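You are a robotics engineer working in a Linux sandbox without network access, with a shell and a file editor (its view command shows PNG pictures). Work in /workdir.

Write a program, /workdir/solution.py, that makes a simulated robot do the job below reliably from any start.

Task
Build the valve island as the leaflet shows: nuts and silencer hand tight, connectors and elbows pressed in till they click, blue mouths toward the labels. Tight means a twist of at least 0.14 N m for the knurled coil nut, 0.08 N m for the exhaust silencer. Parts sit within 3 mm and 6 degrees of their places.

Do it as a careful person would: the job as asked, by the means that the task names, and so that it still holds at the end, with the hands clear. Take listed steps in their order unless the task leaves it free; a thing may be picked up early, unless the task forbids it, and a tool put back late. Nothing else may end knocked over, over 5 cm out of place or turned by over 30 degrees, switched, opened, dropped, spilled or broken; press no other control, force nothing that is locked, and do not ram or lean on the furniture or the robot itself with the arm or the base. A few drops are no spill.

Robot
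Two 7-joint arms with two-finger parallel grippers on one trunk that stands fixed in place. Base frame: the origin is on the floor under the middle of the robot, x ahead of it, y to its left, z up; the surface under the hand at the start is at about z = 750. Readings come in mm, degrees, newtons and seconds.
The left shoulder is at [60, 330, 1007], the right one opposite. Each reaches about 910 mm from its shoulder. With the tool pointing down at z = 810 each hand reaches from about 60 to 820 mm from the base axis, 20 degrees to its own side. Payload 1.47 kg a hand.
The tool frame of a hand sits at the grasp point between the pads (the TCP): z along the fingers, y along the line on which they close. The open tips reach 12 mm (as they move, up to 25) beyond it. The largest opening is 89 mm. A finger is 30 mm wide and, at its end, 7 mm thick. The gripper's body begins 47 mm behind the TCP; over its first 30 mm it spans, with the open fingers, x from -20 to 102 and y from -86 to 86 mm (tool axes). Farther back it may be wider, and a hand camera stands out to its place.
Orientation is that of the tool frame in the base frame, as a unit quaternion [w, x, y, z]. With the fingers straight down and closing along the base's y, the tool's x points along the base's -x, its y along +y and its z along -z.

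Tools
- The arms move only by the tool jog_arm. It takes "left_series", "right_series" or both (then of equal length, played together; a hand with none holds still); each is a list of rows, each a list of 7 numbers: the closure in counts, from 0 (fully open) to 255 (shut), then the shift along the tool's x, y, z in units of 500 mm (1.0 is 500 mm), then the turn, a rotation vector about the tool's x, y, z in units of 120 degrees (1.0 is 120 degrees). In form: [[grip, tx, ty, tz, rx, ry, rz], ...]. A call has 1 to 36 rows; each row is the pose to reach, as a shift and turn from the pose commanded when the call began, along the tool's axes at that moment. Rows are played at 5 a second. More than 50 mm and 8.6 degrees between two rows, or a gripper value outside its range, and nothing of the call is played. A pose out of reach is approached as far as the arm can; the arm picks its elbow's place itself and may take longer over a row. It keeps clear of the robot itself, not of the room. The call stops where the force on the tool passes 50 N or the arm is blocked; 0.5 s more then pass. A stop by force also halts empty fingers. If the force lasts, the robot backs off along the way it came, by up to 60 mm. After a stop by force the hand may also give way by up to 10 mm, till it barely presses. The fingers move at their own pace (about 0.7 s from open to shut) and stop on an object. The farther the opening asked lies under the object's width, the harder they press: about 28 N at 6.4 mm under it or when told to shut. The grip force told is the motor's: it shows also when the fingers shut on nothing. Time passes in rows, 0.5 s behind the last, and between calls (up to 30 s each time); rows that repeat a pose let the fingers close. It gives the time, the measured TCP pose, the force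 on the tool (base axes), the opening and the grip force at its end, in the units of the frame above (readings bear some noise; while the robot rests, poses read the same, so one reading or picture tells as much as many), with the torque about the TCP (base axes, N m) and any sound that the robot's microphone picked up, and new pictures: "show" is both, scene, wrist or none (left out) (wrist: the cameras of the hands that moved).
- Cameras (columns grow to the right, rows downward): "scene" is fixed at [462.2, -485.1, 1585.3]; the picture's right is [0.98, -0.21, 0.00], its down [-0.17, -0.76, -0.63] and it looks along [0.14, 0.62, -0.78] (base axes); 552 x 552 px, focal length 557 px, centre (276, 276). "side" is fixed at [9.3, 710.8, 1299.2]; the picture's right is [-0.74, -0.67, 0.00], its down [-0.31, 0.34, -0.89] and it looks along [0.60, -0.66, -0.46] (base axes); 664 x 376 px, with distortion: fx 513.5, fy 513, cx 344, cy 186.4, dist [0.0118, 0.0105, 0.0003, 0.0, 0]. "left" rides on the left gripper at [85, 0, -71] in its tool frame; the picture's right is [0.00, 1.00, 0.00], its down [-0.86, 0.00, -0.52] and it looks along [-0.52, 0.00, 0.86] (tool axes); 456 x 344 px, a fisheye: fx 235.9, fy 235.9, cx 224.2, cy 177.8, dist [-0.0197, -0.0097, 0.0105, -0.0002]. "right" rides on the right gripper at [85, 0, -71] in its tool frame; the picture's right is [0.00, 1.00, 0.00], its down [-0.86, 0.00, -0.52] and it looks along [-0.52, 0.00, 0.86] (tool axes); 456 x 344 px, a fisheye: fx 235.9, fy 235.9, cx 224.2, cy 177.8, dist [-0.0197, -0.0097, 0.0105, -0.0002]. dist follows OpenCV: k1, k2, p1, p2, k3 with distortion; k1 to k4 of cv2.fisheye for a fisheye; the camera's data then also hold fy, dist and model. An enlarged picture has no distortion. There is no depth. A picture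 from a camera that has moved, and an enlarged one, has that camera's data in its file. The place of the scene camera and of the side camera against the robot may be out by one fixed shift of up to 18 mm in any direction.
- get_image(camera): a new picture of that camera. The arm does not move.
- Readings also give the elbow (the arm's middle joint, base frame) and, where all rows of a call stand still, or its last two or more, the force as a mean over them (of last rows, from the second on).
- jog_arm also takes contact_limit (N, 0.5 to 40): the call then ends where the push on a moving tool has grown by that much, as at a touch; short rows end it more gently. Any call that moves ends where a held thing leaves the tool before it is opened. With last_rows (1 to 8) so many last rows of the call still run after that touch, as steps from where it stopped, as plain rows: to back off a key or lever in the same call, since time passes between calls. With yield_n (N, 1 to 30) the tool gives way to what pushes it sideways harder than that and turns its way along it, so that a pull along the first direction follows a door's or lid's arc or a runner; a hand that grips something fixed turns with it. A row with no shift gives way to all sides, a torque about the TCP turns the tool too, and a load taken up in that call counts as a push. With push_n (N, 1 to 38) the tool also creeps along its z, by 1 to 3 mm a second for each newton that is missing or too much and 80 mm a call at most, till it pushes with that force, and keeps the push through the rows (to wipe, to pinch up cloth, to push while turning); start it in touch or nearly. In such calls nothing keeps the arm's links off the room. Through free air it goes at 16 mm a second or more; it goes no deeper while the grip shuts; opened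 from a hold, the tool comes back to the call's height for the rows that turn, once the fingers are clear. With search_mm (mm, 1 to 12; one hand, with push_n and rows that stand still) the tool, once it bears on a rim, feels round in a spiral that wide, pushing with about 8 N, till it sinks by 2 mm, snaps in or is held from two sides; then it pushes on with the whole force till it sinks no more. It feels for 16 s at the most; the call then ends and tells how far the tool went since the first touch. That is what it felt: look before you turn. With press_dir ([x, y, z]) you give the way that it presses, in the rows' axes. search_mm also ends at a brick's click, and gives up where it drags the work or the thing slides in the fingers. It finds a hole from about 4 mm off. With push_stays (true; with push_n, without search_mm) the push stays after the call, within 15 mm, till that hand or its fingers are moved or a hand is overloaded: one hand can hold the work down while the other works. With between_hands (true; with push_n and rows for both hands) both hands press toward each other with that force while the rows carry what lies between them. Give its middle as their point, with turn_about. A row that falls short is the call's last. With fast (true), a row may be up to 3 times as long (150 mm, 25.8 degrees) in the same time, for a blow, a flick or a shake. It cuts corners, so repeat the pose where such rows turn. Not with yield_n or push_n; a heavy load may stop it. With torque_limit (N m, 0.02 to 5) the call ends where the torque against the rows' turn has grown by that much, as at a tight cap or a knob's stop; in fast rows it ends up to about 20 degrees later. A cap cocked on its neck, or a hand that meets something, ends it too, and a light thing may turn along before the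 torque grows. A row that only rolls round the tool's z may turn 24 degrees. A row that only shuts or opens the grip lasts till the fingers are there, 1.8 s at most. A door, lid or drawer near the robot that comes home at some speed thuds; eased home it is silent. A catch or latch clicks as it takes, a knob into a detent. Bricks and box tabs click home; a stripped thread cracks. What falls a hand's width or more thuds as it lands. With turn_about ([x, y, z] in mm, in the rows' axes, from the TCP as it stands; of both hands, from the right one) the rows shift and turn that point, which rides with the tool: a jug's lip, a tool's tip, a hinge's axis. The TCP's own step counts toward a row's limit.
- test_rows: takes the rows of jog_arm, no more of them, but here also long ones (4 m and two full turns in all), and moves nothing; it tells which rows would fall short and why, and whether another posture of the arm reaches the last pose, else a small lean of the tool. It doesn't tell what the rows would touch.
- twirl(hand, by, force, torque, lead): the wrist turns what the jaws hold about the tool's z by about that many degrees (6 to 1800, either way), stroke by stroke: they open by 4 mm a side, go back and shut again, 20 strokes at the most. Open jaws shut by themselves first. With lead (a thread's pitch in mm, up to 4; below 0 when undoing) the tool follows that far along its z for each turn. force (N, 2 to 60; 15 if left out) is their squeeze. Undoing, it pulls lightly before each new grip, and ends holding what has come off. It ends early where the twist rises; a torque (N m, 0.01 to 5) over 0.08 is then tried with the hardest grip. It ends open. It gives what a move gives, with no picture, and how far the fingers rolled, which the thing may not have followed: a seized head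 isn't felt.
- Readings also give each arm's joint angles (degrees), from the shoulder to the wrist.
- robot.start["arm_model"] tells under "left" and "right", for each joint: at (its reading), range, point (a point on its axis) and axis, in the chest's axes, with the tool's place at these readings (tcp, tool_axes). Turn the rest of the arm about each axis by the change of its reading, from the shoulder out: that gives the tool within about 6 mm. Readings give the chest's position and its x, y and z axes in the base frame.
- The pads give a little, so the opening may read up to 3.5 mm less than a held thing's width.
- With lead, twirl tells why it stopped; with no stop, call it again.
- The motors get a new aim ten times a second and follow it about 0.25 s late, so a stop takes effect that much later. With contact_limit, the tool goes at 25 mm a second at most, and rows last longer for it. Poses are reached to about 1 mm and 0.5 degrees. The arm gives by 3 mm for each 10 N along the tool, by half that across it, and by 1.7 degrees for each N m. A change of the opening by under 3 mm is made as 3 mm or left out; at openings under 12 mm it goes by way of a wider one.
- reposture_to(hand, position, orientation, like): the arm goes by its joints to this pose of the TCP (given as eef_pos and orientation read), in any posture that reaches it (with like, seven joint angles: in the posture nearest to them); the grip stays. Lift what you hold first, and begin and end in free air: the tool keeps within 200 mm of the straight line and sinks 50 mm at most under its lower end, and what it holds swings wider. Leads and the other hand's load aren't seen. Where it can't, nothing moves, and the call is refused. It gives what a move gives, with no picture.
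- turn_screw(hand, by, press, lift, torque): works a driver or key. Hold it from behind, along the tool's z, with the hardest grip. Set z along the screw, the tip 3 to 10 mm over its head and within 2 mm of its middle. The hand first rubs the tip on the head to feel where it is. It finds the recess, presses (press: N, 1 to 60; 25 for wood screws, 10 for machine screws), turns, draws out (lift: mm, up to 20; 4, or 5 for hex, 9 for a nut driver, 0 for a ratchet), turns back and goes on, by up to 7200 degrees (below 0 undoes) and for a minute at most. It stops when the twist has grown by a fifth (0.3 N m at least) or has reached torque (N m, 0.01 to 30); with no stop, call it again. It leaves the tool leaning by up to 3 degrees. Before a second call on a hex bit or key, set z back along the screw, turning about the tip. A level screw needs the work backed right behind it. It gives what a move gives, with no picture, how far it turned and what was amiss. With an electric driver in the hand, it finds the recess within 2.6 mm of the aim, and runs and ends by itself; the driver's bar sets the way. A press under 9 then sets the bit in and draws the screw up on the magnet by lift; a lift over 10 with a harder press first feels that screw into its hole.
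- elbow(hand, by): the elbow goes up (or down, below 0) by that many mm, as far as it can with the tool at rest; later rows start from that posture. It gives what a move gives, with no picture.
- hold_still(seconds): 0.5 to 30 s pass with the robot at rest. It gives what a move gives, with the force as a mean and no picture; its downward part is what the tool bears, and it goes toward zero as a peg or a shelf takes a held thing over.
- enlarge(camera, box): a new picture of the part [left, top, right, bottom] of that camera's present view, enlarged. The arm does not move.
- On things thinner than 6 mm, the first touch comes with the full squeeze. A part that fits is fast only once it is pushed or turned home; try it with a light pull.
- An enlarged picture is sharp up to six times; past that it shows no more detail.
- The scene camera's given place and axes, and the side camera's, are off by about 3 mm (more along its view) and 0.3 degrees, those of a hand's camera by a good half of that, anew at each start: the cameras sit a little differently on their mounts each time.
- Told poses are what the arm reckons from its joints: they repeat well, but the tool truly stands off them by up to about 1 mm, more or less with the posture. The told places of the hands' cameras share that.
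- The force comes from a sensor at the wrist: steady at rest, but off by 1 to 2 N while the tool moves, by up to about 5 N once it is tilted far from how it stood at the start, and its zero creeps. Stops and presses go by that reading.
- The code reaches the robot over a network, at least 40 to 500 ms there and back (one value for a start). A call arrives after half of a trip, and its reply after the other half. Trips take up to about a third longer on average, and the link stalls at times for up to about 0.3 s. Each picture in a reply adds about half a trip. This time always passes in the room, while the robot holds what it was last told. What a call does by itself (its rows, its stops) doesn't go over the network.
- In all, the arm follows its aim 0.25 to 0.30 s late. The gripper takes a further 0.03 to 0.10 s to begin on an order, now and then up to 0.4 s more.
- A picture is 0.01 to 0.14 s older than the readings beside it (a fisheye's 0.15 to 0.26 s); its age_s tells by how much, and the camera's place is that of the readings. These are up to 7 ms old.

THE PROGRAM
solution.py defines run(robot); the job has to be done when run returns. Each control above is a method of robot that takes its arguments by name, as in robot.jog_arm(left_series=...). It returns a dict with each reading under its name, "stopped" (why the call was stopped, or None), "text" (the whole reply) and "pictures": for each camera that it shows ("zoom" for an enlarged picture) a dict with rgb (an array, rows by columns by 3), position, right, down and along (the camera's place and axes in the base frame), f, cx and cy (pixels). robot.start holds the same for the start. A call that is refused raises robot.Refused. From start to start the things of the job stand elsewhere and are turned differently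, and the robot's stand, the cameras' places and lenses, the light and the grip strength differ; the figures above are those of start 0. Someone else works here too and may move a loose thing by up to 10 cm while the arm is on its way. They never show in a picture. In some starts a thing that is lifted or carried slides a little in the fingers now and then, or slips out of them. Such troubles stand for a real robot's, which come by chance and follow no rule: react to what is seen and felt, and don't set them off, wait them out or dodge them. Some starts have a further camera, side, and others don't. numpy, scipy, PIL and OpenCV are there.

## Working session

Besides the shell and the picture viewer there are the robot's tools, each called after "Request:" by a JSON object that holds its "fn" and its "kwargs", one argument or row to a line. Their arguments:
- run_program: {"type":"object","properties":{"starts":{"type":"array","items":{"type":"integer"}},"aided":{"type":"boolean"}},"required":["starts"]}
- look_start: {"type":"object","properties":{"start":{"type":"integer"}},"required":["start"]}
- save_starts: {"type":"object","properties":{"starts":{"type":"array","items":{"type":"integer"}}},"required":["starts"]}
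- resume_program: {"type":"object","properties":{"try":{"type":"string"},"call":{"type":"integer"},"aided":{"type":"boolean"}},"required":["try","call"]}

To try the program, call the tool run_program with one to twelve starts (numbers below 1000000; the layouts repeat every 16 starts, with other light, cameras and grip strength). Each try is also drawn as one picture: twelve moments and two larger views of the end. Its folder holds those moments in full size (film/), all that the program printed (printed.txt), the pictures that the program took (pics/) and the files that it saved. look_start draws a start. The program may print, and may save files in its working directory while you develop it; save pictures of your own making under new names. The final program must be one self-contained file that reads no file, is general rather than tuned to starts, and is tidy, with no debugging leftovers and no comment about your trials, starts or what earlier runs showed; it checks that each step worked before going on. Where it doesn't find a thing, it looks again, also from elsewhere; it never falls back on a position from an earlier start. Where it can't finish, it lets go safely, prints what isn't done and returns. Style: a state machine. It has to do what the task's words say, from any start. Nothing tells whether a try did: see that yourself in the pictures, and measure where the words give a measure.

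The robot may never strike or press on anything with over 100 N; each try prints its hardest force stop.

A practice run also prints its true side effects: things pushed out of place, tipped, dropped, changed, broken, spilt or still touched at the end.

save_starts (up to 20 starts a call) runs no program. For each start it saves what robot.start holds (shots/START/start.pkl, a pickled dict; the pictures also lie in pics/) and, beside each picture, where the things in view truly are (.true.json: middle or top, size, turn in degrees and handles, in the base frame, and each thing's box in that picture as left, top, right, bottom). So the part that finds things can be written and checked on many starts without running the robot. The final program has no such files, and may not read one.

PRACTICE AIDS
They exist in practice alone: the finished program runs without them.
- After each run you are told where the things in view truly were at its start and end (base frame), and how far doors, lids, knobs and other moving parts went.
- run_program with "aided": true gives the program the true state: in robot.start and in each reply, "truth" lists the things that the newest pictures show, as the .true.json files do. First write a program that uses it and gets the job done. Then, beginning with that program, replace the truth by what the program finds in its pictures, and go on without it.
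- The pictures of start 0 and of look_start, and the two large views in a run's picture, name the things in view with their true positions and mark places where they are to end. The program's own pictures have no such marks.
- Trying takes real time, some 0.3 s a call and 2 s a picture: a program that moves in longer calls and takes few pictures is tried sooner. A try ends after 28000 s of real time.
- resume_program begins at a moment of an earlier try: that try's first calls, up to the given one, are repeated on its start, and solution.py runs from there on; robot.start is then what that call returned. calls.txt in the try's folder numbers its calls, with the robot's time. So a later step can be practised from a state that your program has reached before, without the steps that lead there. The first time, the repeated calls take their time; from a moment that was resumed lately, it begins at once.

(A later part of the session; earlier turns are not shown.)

```bash
cd /workdir && cat src/e_arm.py src/f_plan.py
```

```text
# ------------------------------------------------------------------------------------------ arms

WIDEST = 88.9
PARKED = (-25, -42, 0, 144, 0, 78)
EASY_RANGE = (-170, -110, -30, 30, -125, 12, -168), (170, 112, 30, 160, 125, 170, 168)


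class Camera:
    """A hand's camera: its lens, its told place on the tool, what that is off by, and how it sees the table."""

    def __init__(self, picture, tool):
        self.focal, self.centre = picture["f"], np.array([picture["cx"], picture["cy"]])
        self.size = np.array(picture["rgb"].shape[1::-1])
        self.mount = inv(tool) @ frame_of(picture["right"], picture["down"], picture["along"], picture["position"])
        self.correction = np.eye(4)
        self.table = np.array([-0.46, -0.14, 4.7], np.float32)

    def box(self, tool, point, half):
        """The part of the fisheye picture that shows this far round the point."""
        local = carry(inv(tool @ self.mount), point)
        aside = norm(local[:2]) + 1e-6
        pixel = self.centre + self.focal * np.arctan2(aside, local[2]) * local[:2] / aside
        reach = np.clip(self.focal * np.arctan(half / norm(local)), 40, 130)
        pixel = np.clip(pixel, reach, self.size - reach)
        return [int(value) for value in (*(pixel - reach), *(pixel + reach))]


class Arm:
    """One arm with its gripper and its camera."""

    def __init__(self, robot, hand):
        self.robot, self.hand = robot, hand
        self.side = 1 if hand == "left" else -1
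        self.kinematics = Kinematics(robot.start, hand)
        self.screw_sense = np.sign(self.kinematics.axes[6] @ self.kinematics.tool[:3, 2])
        self.shoulder = self.kinematics.points[0]
        self.parked_hand = self.kinematics.forward(np.r_[PARKED, 0])[0][0, :3, 3]
        self.clicks = 0
        self.read(robot.start)
        self.aim, self.opening = self.pose, WIDEST
        self.camera = Camera(robot.start["pictures"][hand], self.pose)

    def read(self, reply):
        self.reply = reply
        self.pose = shift(*reply[self.hand + "_eef_pos"])
        self.pose[:3, :3] = Rotation.from_quat(np.roll(reply[self.hand + "_orientation"], -1)).as_matrix()
        self.joints = np.array(reply[self.hand + "_joint angles"])
        self.width = reply[self.hand + "_gripper_width"]
        self.clicks += "snap" in reply.get("text", "")

    def homeward(self, point):
        """The level way from the point to where this arm works best."""
        return (450 * X + 250 * self.side * Y - point) * (1, 1, 0)

    def postures(self, poses, near=None, easy=True):
        """The postures for these poses of the tool, and whether each is one that the arm can take, or work in easily."""
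        poses, model = np.array(poses), self.kinematics
        seeds = np.zeros((len(poses), 7)) + ((0, 15, 0, 105, 0, 55, 0) if near is None else near)
        if near is None:
            wrist = carry(poses, [-240 * Z])[:, 0] - model.points[0]
            seeds[:, 0] = np.degrees(np.arctan2(wrist[:, 1], wrist[:, 0])) * model.axes[0, 2]
            tools, _, axes = model.forward(seeds)
            seeds[:, 6] = (turn_vector(poses @ inv(tools)) * axes[:, 6]).sum(1)
        joints, reached = model.inverse(poses, seeds, upright=near is None)
        low, high = EASY_RANGE if easy else (model.low, model.high)
        return joints, reached & ((joints >= low) & (joints <= high)).all(1)

    def play(self, steps, **limits):
        """Plays rows of shifts and turns from the present aim; tells whether they ran to their end."""
        closure = float(np.clip(255 * (1 - self.opening / WIDEST), 0, 255))
        rows = [[closure, *map(float, np.divide(step, [500] * 3 + [120] * 3))] for step in steps]
        self.read(self.robot.jog_arm(**{self.hand + "_series": rows}, **limits))
        stop, end = self.reply["stopped"] or "", self.aim @ nudge(steps[-1])
        done = not stop and "out of reach" not in self.reply["text"] and "push_n" not in limits
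        if "on the row's line" in stop:
            line, gone = (end - self.aim)[:3, 3], (self.pose - self.aim)[:3, 3]
            self.aim = shift(*line * (line @ gone) / (line @ line + 1e-9) - gone) @ self.pose
        else:
            self.aim = end if done else self.pose
        return done

    def move(self, pose, stride=40, **limits):
        """Goes straight to the pose; tells whether nothing stopped it."""
        way = inv(self.aim) @ pose
        way = np.r_[way[:3, 3], turn_vector(way)]
        count = int(np.clip(np.ceil(max(norm(way[:3]) / stride, norm(way[3:]) / 7)), 1, 35))
        return self.play([way * min(row / count, 1) for row in range(1, count + 2)], **limits)

    def move_exactly(self, pose):
        """Goes to the pose, a second time if it lands farther off than the arm's scatter explains."""
        if self.move(pose) and norm((pose - self.pose)[:2, 3]) > 1:
            self.aim = self.pose
            self.move(pose)

    def feel_round(self):
        """Bears down lightly and circles till what is held sinks in."""
        self.play([np.zeros(6)] * 2, push_n=4, search_mm=3, press_dir=(-self.pose[2, :3]).tolist())

    def lift(self, height, stride=40, **limits):
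        return self.move(shift(z=height) @ self.aim, stride, **limits)

    def roll(self, angle, lead=0.0, axis=0.0, fast=False, **limits):
        """Turns about a line along the tool's z, at this x, and follows a thread's lead."""
        angles = np.linspace(0, angle, int(abs(angle) // (25.5 if fast else 23.5)) + 2)[1:]
        return self.play([np.r_[axis * X - carry(turn(step * Z), axis * X) + lead * step / 360 * Z, step * Z]
                          for step in angles], fast=fast, **limits)

    def grip(self, opening):
        self.opening = opening
        self.play([np.zeros(6)] * 2)

    def swing(self, joints):
        """Goes to the posture by the joints; tells whether nothing stopped it."""
        start = self.joints
        hops = int(abs(joints - start).max() // 130) + 1
        for hop in range(1, hops + 1):
            like = start + (joints - start) * hop / hops
            pose = self.kinematics.forward(like)[0][0]
            try:
                self.read(self.robot.reposture_to(
                    hand=self.hand, position=pose[:3, 3].tolist(), like=like.tolist(),
                    orientation=np.roll(Rotation.from_matrix(pose[:3, :3]).as_quat(), 1).tolist()))
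                self.aim = self.pose if self.reply["stopped"] else pose
            except self.robot.Refused:
                self.follow(like)
            if self.reply["stopped"]:
                return False
        return True

    def follow(self, joints):
        """Leads the tool along the way that it takes when the joints go to the posture."""
        count = int(abs(joints - self.joints).max() // 30) + 1
        for pose in self.kinematics.forward(np.linspace(self.joints, joints, count + 1)[1:])[0]:
            if not self.move(pose):
                break

    def look(self, point, half):
        """A picture of this far round the point, taken once the arm has come to rest."""
        self.read(self.robot.hold_still(seconds=0.8))
        reply = self.robot.enlarge(camera=self.hand, box=self.camera.box(self.pose, point, half))
        return View(reply["pictures"]["zoom"], self.pose, self.width, self.camera)


# ------------------------------------------------------------------------------------------ planning

APPROACH = 60.0


def box_points(boxes, spacing):
    """Points on the surfaces of the boxes."""
    clouds = []
    for box in boxes:
        axes = [np.linspace(low, high, int((high - low) / spacing) + 2) for low, high in box]
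        points = np.array(list(product(*axes)))
        clouds.append(points[((points == points.min(0)) | (points == points.max(0))).any(1)])
    return np.concatenate(clouds)


@lru_cache
def finger_points(opening):
    boxes = finger_boxes(opening)
    return box_points(boxes[:3] + boxes[5:8], 4)


@lru_cache
def hand_points(opening):
    boxes = finger_boxes(opening)
    return box_points(boxes[3:5] + boxes[8:] + HAND_BOXES, 13)


class Room:
    """The free space over the table, from a height map."""

    def __init__(self, heights):
        self.heights, self.maps = heights, {}

    def clear(self, points, aside, above):
        """For each set of points, whether they all keep these distances from everything."""
        if aside not in self.maps:
            self.maps[aside] = cv2.dilate(self.heights, np.ones((2 * round(aside / CELL) + 1,) * 2, np.uint8))
        return (points[..., 2] > self.maps[aside][cells_of(points)] + above).all(-1)

    def takes_hand(self, tools, grasp, margin=2):
        """For each pose of the tool, whether there is room for the hand and, given a margin, for its fingers."""
        free = self.clear(carry(tools, hand_points(grasp.opening)), 6, 5)
        for opening in () if margin is None else (grasp.width, grasp.opening):
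            free[free] = self.clear(carry(tools[free], finger_points(opening)), margin, 0.4)
        return free

    def takes_arm(self, arm, joints):
        """For each posture, whether the links keep off the room and off the other arm, which is parked."""
        tools, points, _ = arm.kinematics.forward(joints)
        wrist, elbow = points[:, [5]], points[:, [3]]
        links = np.concatenate([carry(tools, [-100 * Z, -200 * Z, -245 * Z]), wrist + (elbow - wrist) * np.c_[0:1:5j]], 1)
        mirrored = links[..., :2] * (1, -1)
        apart = (norm(mirrored - arm.shoulder[:2]) > 240) & (norm(mirrored - arm.parked_hand[:2]) > 210)
        return self.clear(links[:, 1:], 54, 54) & apart.all(1)

    def route(self, arm, joints, cloud):
        """The lowest way to the posture that keeps clear: how far to rise, the postures to pass, how far to sink."""
        levels = TABLE + np.array([50, 65, 80, 100, 130, 180, 240, 300])
        ends = []
        for pose, near in ((arm.aim, arm.joints), (arm.kinematics.forward(joints)[0][0], joints)):
            rises = np.unique(np.maximum(levels - carry(pose, cloud)[:, 2].min(), 0))
            poses = np.array([shift(z=rise) @ pose for rise in rises])
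            postures, reached = arm.postures(poses, near, easy=False)
            ends.append(list(compress(zip(rises, postures), reached & self.clear(carry(poses, cloud), 12, 12))))
        pairs = sorted(product(*ends), key=lambda pair: pair[0][0] + pair[1][0])
        for shrug, ((rise, first), (sink, last)) in product((0, 7, 15), pairs):
            raised = np.eye(7)[1] * -shrug
            stops = [first + raised, last + raised, last] if shrug else [last]
            way = np.concatenate([np.linspace(start, end, int(abs(end - start).max() // 2) + 4)
                                  for start, end in zip([first] + stops, stops)])
            if self.takes_arm(arm, way).all() and self.clear(carry(arm.kinematics.forward(way)[0], cloud), 12, 12).all():
                return rise, stops, sink
        return None


@dataclass(eq=False)
class Grasp:
    tool: np.ndarray      # the tool's pose in the part's frame
    width: float
    then_up: np.ndarray   # the side of the part that is up when it is set down
    penalty: float = 0.0
    gap: float = 4.0      # between the part and each open finger
    skew: float = 0.0     # the hand comes down turned by this much, and the part turns as the jaws shut

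    @property
    def opening(self):
        return round(self.width + 2 * self.gap + abs(self.skew) / 2)


@dataclass(eq=False)
class Transfer:
    """One way of a part in a hand: from where it lies to its seat, to a hole of the strip, or to the table."""
    arm: Arm
    part: Part
    grasp: Grasp
    held: np.ndarray      # the part's pose in the tool's frame
    pick: np.ndarray      # the tool's pose
    joints: np.ndarray
    cost: float
    place: str = None     # "seat", "hole" or "table"; "aside" where a finger only pushes the part
    goal: np.ndarray = None
    goal_joints: np.ndarray = None

    @property
    def entry(self):
        """How far over its goal the part may first meet something."""
        return {"seat": self.part.kind.entry, "hole": self.part.kind.sink, "table": 0}[self.place]

    @property
    def hover(self):
        """The height over its goal from which the part is aimed; over the table it clears what may lie there."""
        return self.entry + (50 if self.place == "table" else 20)

    def tool_over_goal(self, height):
        return shift(z=height) @ self.goal @ inv(self.held)

    def settled(self):
        """The part as it comes to rest when it is let go at the goal."""
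        kind = self.part.kind
        floor = {"hole": STRIP_TOP - kind.depth, "table": TABLE}[self.place]
        return Part(kind, shift(z=floor - carry(self.goal, kind.points)[:, 2].min()) @ self.goal)


def tool_at(tips, approach, camera_side, width):
    return frame_of(camera_side, np.cross(approach, camera_side), approach, tips - approach * finger_tip(width))


def cos_sin(angle):
    return np.cos(np.radians(angle)), np.sin(np.radians(angle))


def fitting_grasps(kind):
    """Grasps from above with which an upright part can be put on its seat."""
    y, z, best = kind.hold
    width, grasps = kind.pinches[0][1], []
    for side, lean in product((best, -best) if kind.period == 360 else (best,), kind.leans):
        cos, sin = cos_sin(lean)
        grasps.append(Grasp(tool_at(np.array([0, y, z]), sin * Y - cos * Z, side * (cos * Y + sin * Z), width), width, Z,
                            200 * (side != best) + 15 * lean))
    return grasps


def tipping_grasps(kind, up):
    """Slanted grasps whose finger tips just clear the table both before and after a quarter turn of the part."""
    grasps = []
    sides = [Z] if not up[2] else [side for side in kind.rests if not side[2]]
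    for then_up, (lean, camera, penalty) in product(sides, ((30, 1, 0), (60, -1, 60))):
        across, (cos, sin) = np.cross(up, then_up), cos_sin(lean)
        middle, width = kind.pinches[abs(across).argmax()]
        tips = (up * ((kind.points @ up).min() + 16 * sin) + across * (across @ middle)
                + then_up * ((kind.points @ then_up).min() + kind.sink * then_up[2] + 16 * cos))
        grasps.append(Grasp(tool_at(tips, -cos * up - sin * then_up, camera * (cos * then_up - sin * up), width),
                            width, then_up, penalty))
    return grasps


def shifting_grasps(kind, up):
    """Grasps from above, across either level axis, that leave the part as it lies."""
    grasps = []
    floor, top = (kind.points @ up).min(), (kind.points @ up).max()
    for across, (middle, width) in zip((X, Y, Z), kind.pinches):
        along = np.cross(up, across)
        for lean, aside, higher, camera in product((0, -14, 14, -26, 26), (0, -4, 4, -8, 8), (0, 2.2, 4.8), (1, -1)):
            cos, sin = cos_sin(lean)
            approach = -cos * up - sin * along
            depth = up @ middle - max(floor + 1.8 + 13 * abs(sin), top - 22) - higher
            if along.any() and depth > 1.2 - 8 * abs(sin):
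                tool = tool_at(middle + approach * depth / cos + along * aside, approach,
                               camera * (cos * along - sin * up), width)
                penalty = 3 * abs(lean) + 10 * abs(aside) + 20 * higher + 2 * width
                grasps += [Grasp(tool, width, up, penalty + 100 * (4 - gap) + 20 * abs(skew), gap, skew)
                           for gap, skew in product((4, 2.5), (0, -8, 8, -15, 15))]
    return grasps


def pushing_fingers(part, way):
    """Upright poses of the tool with one finger just behind the part, edge on or flat on, each with its opening."""
    points, across = carry(part.pose, part.kind.points), np.cross(Z, way)
    behind, floor = ((part.middle - points) @ way).max() + 4, points[:, 2].min()
    for (camera, depth), opening, finger, aside, height in product(
            ((way, 16), (-way, 16), (across, 10), (-across, 10)), (0, 32, 88), (1, -1), (0, -3, 3),
            np.arange(floor + 2, part.middle[2] + 5, 2.5)):
        tips = (part.middle - way * (behind + depth) + across * aside) * (1, 1, 0) + height * Z
        tool = tool_at(tips, -Z, camera, opening) @ shift(y=finger * (opening / 2 + 3.5) * bool(opening))
        yield tool, Grasp(inv(part.pose) @ tool, opening, part.up, opening + 10 * (abs(aside) + height - floor), gap=0)


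def strain(joints):
    """A cost for stretched, folded or twisted postures."""
    low, high = np.transpose([(-60, 55), (-90, 48), (-90, 90), (55, 145), (-55, 55), (30, 180), (-155, 155)])
    return 4 * abs(joints - joints.clip(low, high)).sum(1)


class Planner:
    """Finds the next transfer that brings a part nearer to the seat."""

    def __init__(self, world, arms, busy, seat, failed):
        self.world, self.arms, self.busy, self.seat, self.failed = world, arms, busy, seat, failed

    def plan(self, parts):
        for way in (self.advance, self.shift_aside, self.clear_away, self.shove):
            for part in sorted(parts, key=lambda part: (-part.up[2], norm(part.middle - self.busy.pose[:3, 3]))):
                transfer = way(part, Room(self.world.heights(part)))
                if transfer:
                    return transfer
        return None

    def advance(self, part, room):
        """Fits an upright part, or turns one that isn't by a quarter."""
        if part.lodged:
            return None
        if part.up[2] > 0:
            return self.to_seat(self.picks(part, fitting_grasps(part.kind), room), room)
        return self.to_rest(self.picks(part, tipping_grasps(part.kind, part.up), room), room)

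    def shift_aside(self, part, room, onward=True):
        """Lays a part where there is room to go on with it."""
        grasps = shifting_grasps(part.kind, part.up)
        return self.to_rest(self.picks(part, grasps, room) or self.picks(part, grasps, room, margin=0), room, onward)

    def clear_away(self, part, room):
        return self.shift_aside(part, room, onward=False)

    def shove(self, part, room):
        """Pushes a hemmed-in part with one finger to where it can be taken, if possible without a fall."""
        core = carry(part.pose, part.kind.middle + 0.6 * part.kind.skin[0])
        grasps, floor = shifting_grasps(part.kind, part.up), carry(part.pose, part.kind.points)[:, 2].min()
        pushes, whole_room = [], Room(self.world.heights())
        for length, yaw in product((20, 35, 50, 70), yaws(360, 30)):
            way = (self.world.manifold @ yaw)[:3, 0]
            steps = np.array([shift(*way * step) for step in np.arange(5, length + 1, 5)])
            end = carry(steps[-1], part.middle)
            if room.clear(carry(steps, core), 0, -1).all() and self.world.table[cells_of(end)]:
                pushes.append((length + 40 * (room.heights[cells_of(end)] < floor - 15), way, steps))
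        for _, way, steps in sorted(pushes, key=lambda push: push[0]):
            options = [(tool, grasp) for tool, grasp in pushing_fingers(part, way)
                       if whole_room.takes_hand(tool[None], grasp)[0] and room.takes_hand(steps @ tool, grasp).all()]
            picks, moved = self.starts(part, options, room), Part(part.kind, steps[-1] @ part.pose)
            if picks and (not part.level or self.picks(moved, grasps, room)):
                return replace(min(picks, key=lambda pick: pick.cost), place="aside", goal=moved.pose)
        return None

    @staticmethod
    def workable(arm, tools, room):
        """The postures for these poses of the tool, and whether the arm can come down to each from above."""
        joints, good = arm.postures(tools)
        if good.any():
            good[good] = arm.postures(shift(z=APPROACH) @ tools[good], joints[good])[1] & room.takes_arm(arm, joints[good])
        return joints, good

    def picks(self, part, grasps, room, margin=2):
        """The best few ways to take the part, from the first batch of these grasps that has any."""
        spins = np.arange(0, 360, part.kind.period or 20) if part.up[2] else [0]
        grasps, batch = sorted(grasps, key=lambda grasp: grasp.penalty), 200 // len(spins)
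        for first in range(0, len(grasps), batch):
            options = []
            for grasp in grasps[first:first + batch]:
                skewed = shift(*part.middle) @ turn(grasp.skew * Z) @ shift(*-part.middle) @ part.pose
                tools = skewed @ np.array([turn(spin * Z) for spin in spins]) @ grasp.tool
                tools = tools[abs(tools[:, 2, 1]) < 0.15]
                options += [(tool, grasp) for tool in tools[room.takes_hand(tools, grasp, margin)]]
            picks = self.starts(part, options, room)
            if picks:
                return picks
        return []

    def starts(self, part, options, room):
        """For each arm, the best few of these pairs of a tool pose and a grasp that haven't failed before."""
        options = [option for option in options if not any(is_near(option[0], other, 5, 12) for other in self.failed)]
        picks = []
        for arm in self.arms if options else ():
            joints, good = self.workable(arm, np.array([tool for tool, _ in options]), room)
            costs = 0.5 * abs(joints - arm.joints).max(1) + strain(joints) + 40 * (arm is not self.busy)
            picks += sorted((Transfer(arm, part, grasp, inv(grasp.tool), tool, posture, cost + grasp.penalty)
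                             for (tool, grasp), posture, cost in compress(zip(options, joints, costs), good)),
                            key=lambda pick: pick.cost)[:4]
        return picks

    def endings(self, pick, goals, place, room):
        """The transfers to those of the goals that the arm can reach."""
        tools = np.array(goals) @ inv(pick.held)
        free = room.takes_hand(tools, pick.grasp, None if place == "seat" else 2)
        if not free.any():
            return []
        joints, good = self.workable(pick.arm, tools[free], room)
        costs = pick.cost + 0.5 * abs(joints - pick.joints).max(1) + strain(joints)
        if place == "seat" and pick.part.kind.turns:
            costs += 3 * abs(joints[:, 6] * pick.arm.screw_sense + 135)
        return [replace(pick, place=place, goal=goal, goal_joints=posture, cost=cost)
                for goal, posture, cost in compress(zip(compress(goals, free), joints, costs), good)]

    def to_seat(self, picks, room):
        transfers = []
        for pick in picks:
            goals = [self.seat @ yaw for yaw in yaws(360 if pick.part.kind.turns else 0, 20)]
            transfers += self.endings(pick, goals, "seat", room)
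        return min(transfers, key=lambda transfer: transfer.cost, default=None)

    def to_rest(self, picks, room, onward=True):
        """The best transfer to a hole of the strip or a free spot; if asked, one from which the part can go on."""
        if not picks:
            return None
        part = picks[0].part
        kind, spots = part.kind, self.free_spots(part, room)
        holes = [self.world.strip @ shift(x, 0, -kind.sink) for x in kind.holes
                 if room.clear(grid(carry(self.world.strip, x * X), 8, 2).reshape(-1, 3), 0, -1)]
        for first in range(0, len(spots), 4):
            transfers = []
            for pick in picks:
                if not (kind.holes and pick.grasp.then_up[2] > 0):
                    drop = max(-kind.sink, 0) * (pick.grasp.then_up[2] > part.up[2])
                    goals = [shift(*spot + drop * Z) @ yaw @ kind.resting(pick.grasp.then_up)
                             for spot in spots[first:first + 4] for yaw in yaws(360, 30)]
                    transfers += self.endings(pick, goals, "table", room)
                elif holes and first == 0:
                    transfers += self.endings(pick, [hole @ yaw for hole in holes for yaw in yaws(360, 15)], "hole", room)
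            for transfer in sorted(transfers, key=lambda transfer: transfer.cost)[:12]:
                if not onward or self.advance(transfer.settled(), room):
                    return transfer
        return None

    def to_table(self, transfer):
        """A new ending for a part in the hand: a free spot, with the same side up as when it was taken."""
        room, part = Room(self.world.heights()), transfer.part
        pick = replace(transfer, held=inv(transfer.grasp.tool), joints=transfer.arm.joints)
        for spot in self.free_spots(part, room):
            goals = [shift(*spot + 3 * Z) @ yaw @ part.kind.resting(part.up) for yaw in yaws(360, 30)]
            transfers = self.endings(pick, goals, "table", room)
            if transfers:
                return min(transfers, key=lambda transfer: transfer.cost)
        return None

    def free_spots(self, part, room):
        """Bare places of the table, well apart, the handiest first."""
        bare = np.uint8((room.heights <= TABLE) & self.world.table)
        space = cv2.distanceTransform(bare, cv2.DIST_L2, 5)[::10, ::10] * CELL
        spots, space = CELLS[::10, ::10][space > part.kind.radius + 22], space[space > part.kind.radius + 22]
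        costs = (0.5 * norm(spots - part.middle) + 0.5 * norm(spots - self.seat[:3, 3]) + abs(spots[:, 0] - 490)
                 + 3 * np.maximum(80 - space, 0))
        chosen = []
        for spot in spots[costs.argsort()]:
            if len(chosen) < 16 and all(norm(spot - other) > 50 for other in chosen):
                chosen.append(spot)
        return chosen
```

```bash
cd /workdir && cat src/g_job.py
```

```text
# ------------------------------------------------------------------------------------------ the job

SURVEY = ((376, 1110, 0, 330), (511, 1090, 15, 560), (652, 1077, 30, 790))  # tool x, z and lean; the x looked at
TOUCH, PRESS = 5.0, 28.0
STROKE = 300.0
MOST_MISSES, MOST_SETBACKS, MOST_TRANSFERS = 3, 9, 20   # for one part


class Setback(Exception):
    """A step didn't work out."""


def ensure(condition, trouble):
    if not condition:
        raise Setback(trouble)


class Job:
    """The state machine. Each state takes one step, checks it, and gives the state that follows."""

    def __init__(self, robot):
        self.robot = robot
        self.arms = [Arm(robot, hand) for hand in ("left", "right")]
        self.arm, self.world = self.arms[1], World()
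        self.slot = self.transfer = self.target = None
        self.holding = self.calibrated = False
        self.setbacks = self.transfers = self.scans = self.misses = 0
        self.failed_picks = []

    def run(self):
        state = self.survey
        while state:
            try:
                state = state()
            except (Setback, self.robot.Refused) as trouble:
                print(f"{state.__name__}: {trouble}")
                self.setbacks += 1
                state = self.recover if self.setbacks < MOST_SETBACKS + 5 else None
        missing = [slot.kind.name for slot in self.world.slots if not slot.filled]
        print("Not fitted: " + ", ".join(missing) if missing else "The valve island is built.")

    # Getting about

    def use(self, arm):
        if arm is not self.arm:
            self.park()
            self.arm = arm

    def park(self):
        self.travel(np.r_[PARKED, np.clip(self.arm.joints[6], -160, 160)])

    def travel(self, joints):
        arm, opening = self.arm, round(self.arm.width)
        cloud = [hand_points(opening), finger_points(opening)]
        if self.holding:
            cloud.append(carry(self.transfer.held, self.transfer.part.kind.points))
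        route = Room(self.world.heights()).route(arm, joints, np.concatenate(cloud))
        ensure(route, "there is no clear way")
        rise, stops, sink = route
        ensure((rise < 1 or arm.lift(rise)) and all(map(arm.swing, stops)) and (sink < 1 or arm.lift(-sink)),
               "the arm was stopped on its way")

    def go(self, pose, near=None):
        (joints,), reached = self.arm.postures([pose], near, easy=False)
        ensure(reached, "the pose is out of reach")
        self.travel(joints)

    def go_high(self, x, z, lean):
        """Goes high over the table, in each scan a little elsewhere."""
        aside = (265, 335, 195)[self.scans % 3]
        self.go(shift(x, aside * self.arm.side, z) @ turn(-lean * Y) @ turn(180 * Z) @ DOWN)

    def scan(self):
        """Pictures of the whole table from above."""
        views = []
        for arm in sorted(self.arms, key=lambda arm: arm is not self.arm):
            self.use(arm)
            for x, z, lean, ahead in SURVEY:
                self.go_high(x, z, lean)
                if arm.opening < WIDEST:
                    arm.grip(WIDEST)
                views += [arm.look((ahead, y * arm.side, TABLE), 170) for y in (130, 400)]
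        self.scans += 1
        return views

    def views_round(self, point, half, height):
        """Pictures of the point from as nearly above as the arm gets, with the hand turned to three sides."""
        arm, room = self.arm, Room(self.world.heights())
        for share in (0, 0.15, 0.3, 0.5, 0.75, 1):
            over = shift(*point + share * arm.homeward(point))
            poses = [over @ yaw @ DOWN @ shift(-35, 0, -height) for yaw in yaws(360, 20)]
            joints, good = Planner.workable(arm, np.array(poses), room)
            if good.sum() > 9:
                break
        joints = joints[good][joints[good, 6].argsort()]
        ensure(len(joints), "the place can't be looked at")
        chosen = np.linspace(0, len(joints) - 1, 7).round().astype(int)[1::2]
        views = []
        for posture in joints[chosen[::1 if arm.joints[6] < 0 else -1]]:
            self.travel(posture)
            views.append(arm.look(point, half))
        return views

    def use_nearest(self, point):
        self.use(min(self.arms, key=lambda arm: norm(arm.shoulder - point) - 60 * (arm is self.arm)))

    def look_round(self, point, half=160):
        self.use_nearest(point)
        self.arm.grip(WIDEST)
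        views = self.views_round(point, half, 220)
        self.world.examine(views, point)
        return views

    def planner(self):
        return Planner(self.world, self.arms, self.arm, self.world.manifold @ self.slot.seat, self.failed_picks)

    # Finding things

    def survey(self):
        views = self.scan()
        ensure(self.world.map_out(views), "the manifold or the holder strip wasn't found")
        for view in views:
            self.world.update(view)
        return self.calibrate

    def calibrate(self):
        """Finds how each camera really sits on its hand, and the exact places of the manifold and the strip."""
        world = self.world
        for arm in sorted(self.arms, key=lambda arm: arm is not self.arm):
            self.use(arm)
            self.calibrate_camera()
        middle = carry(world.strip, 84 * X)
        self.use_nearest(middle)
        views = self.views_round(middle, 120, 170)
        known = views, world.loose_solids(), (3, 3, 0.5, 0, 0, 2), shift(*middle), (6, 4, 2, 1.5, 1)
        strip = best_fit(fit(STRIP, pose, *known) for pose in (world.strip, world.strip @ shift(168) @ turn(180 * Z)))[0]
        world.strip = at_height(strip, STRIP_TOP)
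        world.settle()
        world.examine(views, middle)
        self.calibrated = True
        return self.choose

    def calibrate_camera(self):
        """The manifold, seen from three sides, and the shut fingers correct the camera in turn."""
        arm, world = self.arm, self.world
        views = self.views_round(world.middle, 135, 190)
        self.go_high(*SURVEY[-1][:3])
        arm.grip(0)
        close = arm.look(carry(arm.pose, 15 * Z), 30)
        close.gripper = []
        arm.grip(WIDEST)
        known = views, world.loose_solids(), (3, 3, 0.5, 0, 0, 1), shift(*world.middle)
        ways_round = world.manifold, world.manifold @ shift(176, -4) @ turn(180 * Z)
        pose = best_fit(fit(MANIFOLD + FIXTURE, pose, *known, (5, 3, 2, 1.5)) for pose in ways_round)[0]
        for spread in ((1.5, 1.5, 1.5, 0.2, 0.2, 0.2), (0, 0, 0, 0.4, 0.4, 0.2)):
            pose, support = fit(MANIFOLD + FIXTURE, at_height(pose, PLATE_TOP), *known, (5, 3, 2, 1.5, 1, 1), spread)
            ensure(support > 0.4, "the manifold wasn't seen well enough")
            seen, support = fit(SHUT_FINGERS, close.tool, [close], [], (0.8, 0.8, 0, 0, 0, 0), close.tool, (3, 2, 1, 1))
            ensure(support > 0.4, "the fingers weren't seen well enough")
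            arm.camera.correction = inv(seen) @ close.tool @ arm.camera.correction
        world.fixture = world.manifold = at_height(pose, PLATE_TOP)
        world.settle()
        world.examine(views, world.middle)

    def search(self):
        """Looks the whole table over, and more closely at the manifold and where the last part was taken."""
        world = self.world
        world.riddles = []
        for view in self.scan():
            world.update(view)
        self.look_round(world.middle)
        if self.transfer and norm(self.transfer.part.middle - world.middle) > 120:
            self.look_round(self.transfer.part.middle)
        return self.choose

    def look_closer(self):
        """Looks from several sides at the nearest thing that a single picture didn't make out."""
        self.look_round(min(self.world.riddles, key=lambda spot: norm(spot - self.world.middle)))
        return self.choose

    def choose(self):
        world = self.world
        slot = next((slot for slot in world.slots if not slot.filled), None)
        if slot is None:
            return self.review
        if slot is not self.slot:
            self.slot, self.transfers, self.setbacks, self.failed_picks = slot, 0, 0, []
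        self.transfers += 1
        if self.transfers > MOST_TRANSFERS:
            return self.withdraw
        planner = self.planner()
        self.transfer = (planner.plan([part for part in world.loose if world.is_on_manifold(part)])
                         or planner.plan([part for part in world.loose if part.kind is slot.kind]))
        if self.transfer:
            return self.reach
        self.transfers += 1
        self.failed_picks = []
        return self.look_closer if world.riddles else self.search

    # Taking a part

    def reach(self):
        """Goes over the part, looks at it from close by, and plans again from what that shows."""
        world, transfer = self.world, self.transfer
        self.use(transfer.arm)
        arm, sought = self.arm, transfer.part
        arm.grip(transfer.grasp.opening)
        self.go(shift(z=APPROACH) @ transfer.pick, transfer.joints)
        if not sought.lodged:
            world.loose.remove(sought)
        world.update(arm.look(sought.middle, 65))
        found = [part for part in world.loose if part.kind is sought.kind and norm(part.middle - sought.middle) < 20]
        if not found:
            self.look_round(sought.middle)
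            return self.choose
        self.transfer = self.planner().plan(found)
        if not self.transfer:
            return self.choose
        if (self.transfer.arm is arm and is_near(self.transfer.pick, transfer.pick, 15, 25)
                and abs(self.transfer.joints - arm.joints).max() < 60):
            return self.shove if self.transfer.place == "aside" else self.grasp
        self.transfers += 1
        return self.reach if self.transfers < MOST_TRANSFERS else self.withdraw

    def descend(self):
        arm, transfer = self.arm, self.transfer
        self.failed_picks.append(transfer.pick)
        arm.opening = transfer.grasp.opening
        arm.move_exactly(shift(z=APPROACH - 15) @ transfer.pick)
        arm.move(transfer.pick, stride=5, contact_limit=TOUCH)
        ensure(arm.pose[2, 3] < transfer.pick[2, 3] + 2.5, "the fingers met something on their way down")

    def shove(self):
        arm, transfer = self.arm, self.transfer
        self.descend()
        arm.move(transfer.tool_over_goal(0), stride=3, contact_limit=2 * TOUCH)
        back = (transfer.part.pose - transfer.goal)[:3, 3]
        arm.move(shift(*3 * back / norm(back)) @ arm.aim)
        ensure(arm.lift(APPROACH, stride=5, contact_limit=2 * TOUCH), "the hand didn't come free")
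        self.look_round(carry(transfer.goal, transfer.part.kind.middle))
        return self.choose

    def grasp(self):
        arm, transfer = self.arm, self.transfer
        self.descend()
        arm.grip(0)
        self.check_grip()
        held = inv(arm.pose) @ transfer.pick @ transfer.held
        transfer.held = shift(*(held - transfer.held)[:3, 3] * (1, 0, 1)) @ transfer.held
        ensure(arm.lift(18, stride=5, contact_limit=12), "the part didn't come free")
        self.failed_picks.pop()
        self.world.loose.remove(transfer.part)
        self.holding = True
        return self.carry

    def check_grip(self):
        ensure(abs(self.arm.width - self.transfer.grasp.width + 0.5) < 3.5, "the part isn't held as it should be")

    def carry(self):
        transfer = self.transfer
        self.check_grip()
        self.go(transfer.tool_over_goal(transfer.hover), transfer.goal_joints)
        self.check_grip()
        self.misses = self.arm.clicks = 0
        return self.align

    # Putting it in place

    def align(self):
        """Measures, in one picture, how the part lies in the fingers and where its goal is."""
        arm, world, transfer = self.arm, self.world, self.transfer
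        kind = transfer.part.kind
        view = arm.look(carry(arm.pose @ transfer.held, kind.middle) - transfer.hover / 2 * Z, 60)
        self.check_grip()
        if transfer.place != "table":
            self.measure_hold(view)
        view.gripper += placed(kind.shroud, arm.pose @ transfer.held)
        if transfer.place == "seat":
            seat = self.measure_seat(view)
            transfer.goal = shift(*seat[:3, 3]) @ turn(yaw_of(transfer.goal) * Z) if kind.turns else seat
        elif transfer.place == "hole":
            strip, support = fit(STRIP, world.strip, [view], world.loose_solids(), (1.5, 1.5, 0.6, 0, 0, 0.5),
                                 shift(*transfer.goal[:3, 3]))
            ensure(support > 0.3, "the strip wasn't seen")
            transfer.goal = at_height(strip @ inv(world.strip) @ transfer.goal, strip[2, 3] - kind.sink)
            world.strip = at_height(strip, STRIP_TOP)
        world.update(view)
        ensure(all(norm(part.middle - carry(transfer.goal, kind.middle)) > kind.radius + 15 for part in world.loose),
               "another part lies in the way")
        ensure(Room(world.heights()).clear(carry(self.tool_at_goal(), hand_points(transfer.grasp.opening)), 2, 2),
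               "there is no room for the hand")
        return self.lower

    def measure_hold(self, view):
        """The part lies as it was taken, but for a small level error, unless a slid part fits the picture better."""
        transfer = self.transfer
        kind, others = transfer.part.kind, self.world.fixed_solids() + self.world.loose_solids()
        pads = view.tool @ shift(z=finger_tip(transfer.grasp.width) - 8)
        level = pads @ turn(np.degrees(np.arcsin(transfer.pick[2, 0])) * -Y)
        expected = view.tool @ transfer.held
        spread = 1, 0.3, 0.2 + self.misses, 0, 0, 0.5
        pose, support = fit(kind.solids, expected, [view], others, spread, level, (2.5, 1.5, 1))
        if support < 0.8:
            slides = [pads @ shift(x) @ turn(pitch * Y) @ inv(pads) @ expected
                      for x, pitch in ((0, 0), (-6, 0), (6, 0), (0, -15), (0, 15))]
            known = [view], others, (3, 0.3, 3, 0, 6, 0.5), pads, (4, 4, 2.5, 1.5, 1)
            slid, better = best_fit(fit(kind.solids, slide, *known) for slide in slides)
            if better > support + 0.12:
                pose, support = slid, better
        ensure(support > 0.4, "the part wasn't seen in the fingers")
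        transfer.held = inv(view.tool) @ pose
        planned = inv(transfer.grasp.tool) @ shift(*kind.middle)
        threaded = transfer.place == "seat" and kind.turns
        ensure(is_near(transfer.held @ shift(*kind.middle), planned, 7, 4 if threaded else 12),
               "the part has slid in the fingers")

    def measure_seat(self, view):
        """The seat's pose; a connector's goes by the coil that it plugs onto."""
        world, slot = self.world, self.slot
        others = world.surroundings() + world.loose_solids()
        about = shift(*(world.manifold @ slot.seat)[:3, 3])
        pose, support = fit(world.island(slot), world.manifold, [view], others, (1.5, 1.5, 0.6, 0, 0, 0.4), about)
        ensure(support > 0.3, "the manifold wasn't seen")
        world.manifold = at_height(pose, PLATE_TOP)
        if slot.kind is not CONNECTOR:
            return pose @ slot.seat
        coil = next(other for other in world.slots if other.kind is COIL and other.seat[0, 3] == slot.seat[0, 3])
        base = fit(COIL.solids, pose @ coil.seat, [view], world.fixed_solids(coil), (0.5, 0.5, 0, 0, 0, 1.5))[0]
        return base @ inv(coil.seat) @ slot.seat

    def tool_at_goal(self):
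        """A part with a thread is turned about an upright tool, whichever way it leans in the fingers."""
        transfer = self.transfer
        if transfer.place != "seat" or not transfer.part.kind.turns:
            return transfer.tool_over_goal(0)
        tool = transfer.goal @ transfer.grasp.tool
        return shift(*(transfer.goal - tool @ transfer.held)[:3, 3]) @ tool

    def lower(self):
        """Lowers the part till it touches; the height tells whether it has gone in or stands on a rim."""
        arm, transfer = self.arm, self.transfer
        kind = transfer.part.kind
        self.target = self.tool_at_goal()
        arm.move_exactly(shift(z=transfer.entry + (15 if transfer.place == "table" else 5)) @ self.target)
        beyond = {"seat": 1.5, "hole": 0, "table": 5}[transfer.place]
        arm.move(shift(z=-beyond) @ self.target, stride=1.3, contact_limit=TOUCH if kind.turns else 2 * TOUCH)
        self.check_grip()
        if transfer.place == "table":
            return self.release
        return self.fasten() or (self.feel if self.height() < transfer.entry + 3 else self.back_off)

    def feel(self):
        """Feels round for the hole, again on each ledge that the part comes down on."""
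        before = self.height()
        self.arm.feel_round()
        self.check_grip()
        return self.fasten() or (self.feel if self.height() < before - 2 else self.back_off)

    def fasten(self):
        """The state that follows once the part has gone in; None while it hasn't."""
        kind, seated = self.transfer.part.kind, self.transfer.place == "seat"
        if self.height() > (kind.bite if seated else 2.5):
            return None
        return self.press if seated and kind.clicks else self.screw if seated and kind.turns else self.release

    def height(self):
        """How far the part stands over its goal."""
        return self.arm.pose[2, 3] - self.target[2, 3]

    def back_off(self):
        arm, transfer = self.arm, self.transfer
        if not arm.move(shift(z=transfer.hover - self.height()) @ arm.pose, stride=5, contact_limit=2 * TOUCH):
            return self.release
        self.misses += 1
        ensure(self.misses < MOST_MISSES, "the part doesn't go in")
        return self.align

    def press(self):
        """Presses the part in till it clicks."""
        arm = self.arm
        for force in (PRESS, PRESS + 10):
            arm.lift(-self.height() - 18, stride=1.0, contact_limit=force)
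            arm.move(arm.pose)
            if arm.clicks:
                return self.release
        return self.back_off

    def screw(self):
        """Turns the part down stroke by stroke, till it has twice borne more than its twist."""
        arm, kind = self.arm, self.slot.kind
        self.holding = False
        strokes, borne = round(kind.turns * 360 / STROKE), 0
        for stroke in range(strokes + 9):
            axis, fast = self.transfer.held[0, 3] * (stroke == 0), stroke > strokes + 3
            if not arm.roll(min(self.wrist_room(), STROKE), 1, axis, fast, torque_limit=1.15 * kind.twist):
                borne += 1
                if borne == 2:
                    return self.release
                arm.roll(min(self.wrist_room(), 180), axis=axis)
            self.regrip()
        raise Setback("the thread doesn't get tight")

    def wrist_room(self):
        return 165 - self.arm.joints[6] * self.arm.screw_sense

    def regrip(self):
        """Lets go, turns back on the seat's axis, and takes the part again."""
        arm, transfer = self.arm, self.transfer
        arm.grip(transfer.grasp.opening)
        upright = turn(yaw_of(arm.aim @ inv(transfer.grasp.tool)) * Z)
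        arm.move(shift(*transfer.goal[:3, 3] + 1.3 * Z) @ upright @ transfer.grasp.tool)
        arm.roll(self.wrist_room() - STROKE)
        arm.grip(0)
        self.check_grip()

    def release(self):
        arm, transfer = self.arm, self.transfer
        arm.grip(transfer.grasp.opening)
        self.holding = False
        if transfer.place != "seat":
            self.world.loose.append(transfer.settled())
        ensure(arm.lift(APPROACH - 10, stride=12), "the hand didn't come free")
        return self.inspect if transfer.place == "seat" else self.choose

    def inspect(self):
        slot = self.slot
        view = self.arm.look(carry(self.world.manifold @ slot.seat, slot.kind.middle), 60)
        self.measure_seat(view)
        ensure(self.sits_well(slot, [view]), "the part doesn't sit in its place")
        slot.filled = True
        return self.choose

    def sits_well(self, slot, views):
        seat = self.world.manifold @ slot.seat
        pose, support = fit(slot.kind.solids, seat, views, self.world.fixed_solids(slot) + self.world.loose_solids(),
                            (0.3, 0.3, 2, 0.5, 0.5, 3 * bool(slot.kind.period)))
        return support > 0.35 and is_near(seat, pose, 2.8, 6)

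    # Setbacks and the end

    def recover(self):
        """Empties the hand, takes it up, and looks for what may have moved."""
        arm, transfer = self.arm, self.transfer
        if self.holding and arm.width > 4:
            return self.put_down
        self.holding = False
        if transfer and arm.opening < transfer.grasp.opening:
            arm.grip(transfer.grasp.opening)
        for share in (0, 0.2, 0.4):
            if arm.pose[2, 3] < TABLE + 130:
                above = shift(*share * arm.homeward(arm.pose[:3, 3])) @ at_height(arm.pose, TABLE + 140)
                arm.move(above, stride=5, contact_limit=PRESS)
        if self.setbacks >= MOST_SETBACKS:
            return self.withdraw
        return self.search if self.calibrated else self.survey

    def put_down(self):
        """Takes a part that can't be fitted as it is held back to the table; failing that, sets it down on the spot."""
        arm = self.arm
        transfer = self.setbacks < MOST_SETBACKS + 2 and self.planner().to_table(self.transfer)
        if transfer:
            transfer.grasp = replace(transfer.grasp, width=arm.width + 0.5)
            self.transfer = transfer
            return self.carry
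        arm.lift(TABLE + 25 - arm.pose[2, 3], stride=5, contact_limit=TOUCH)
        self.holding = False
        return self.recover

    def review(self):
        """Looks the island over once more; the coils are hidden under the parts that they bear."""
        world = self.world
        views = self.look_round(world.middle + 20 * Z, 130)
        world.manifold = fit(world.island(), world.manifold, views, world.surroundings(), (1.5, 1.5, 0.6, 0, 0, 0.4),
                             shift(*world.middle))[0]
        for slot in world.slots:
            slot.filled = slot.kind is COIL or self.sits_well(slot, views)
        return self.withdraw

    def withdraw(self):
        self.park()


def run(robot):
    Job(robot).run()
```

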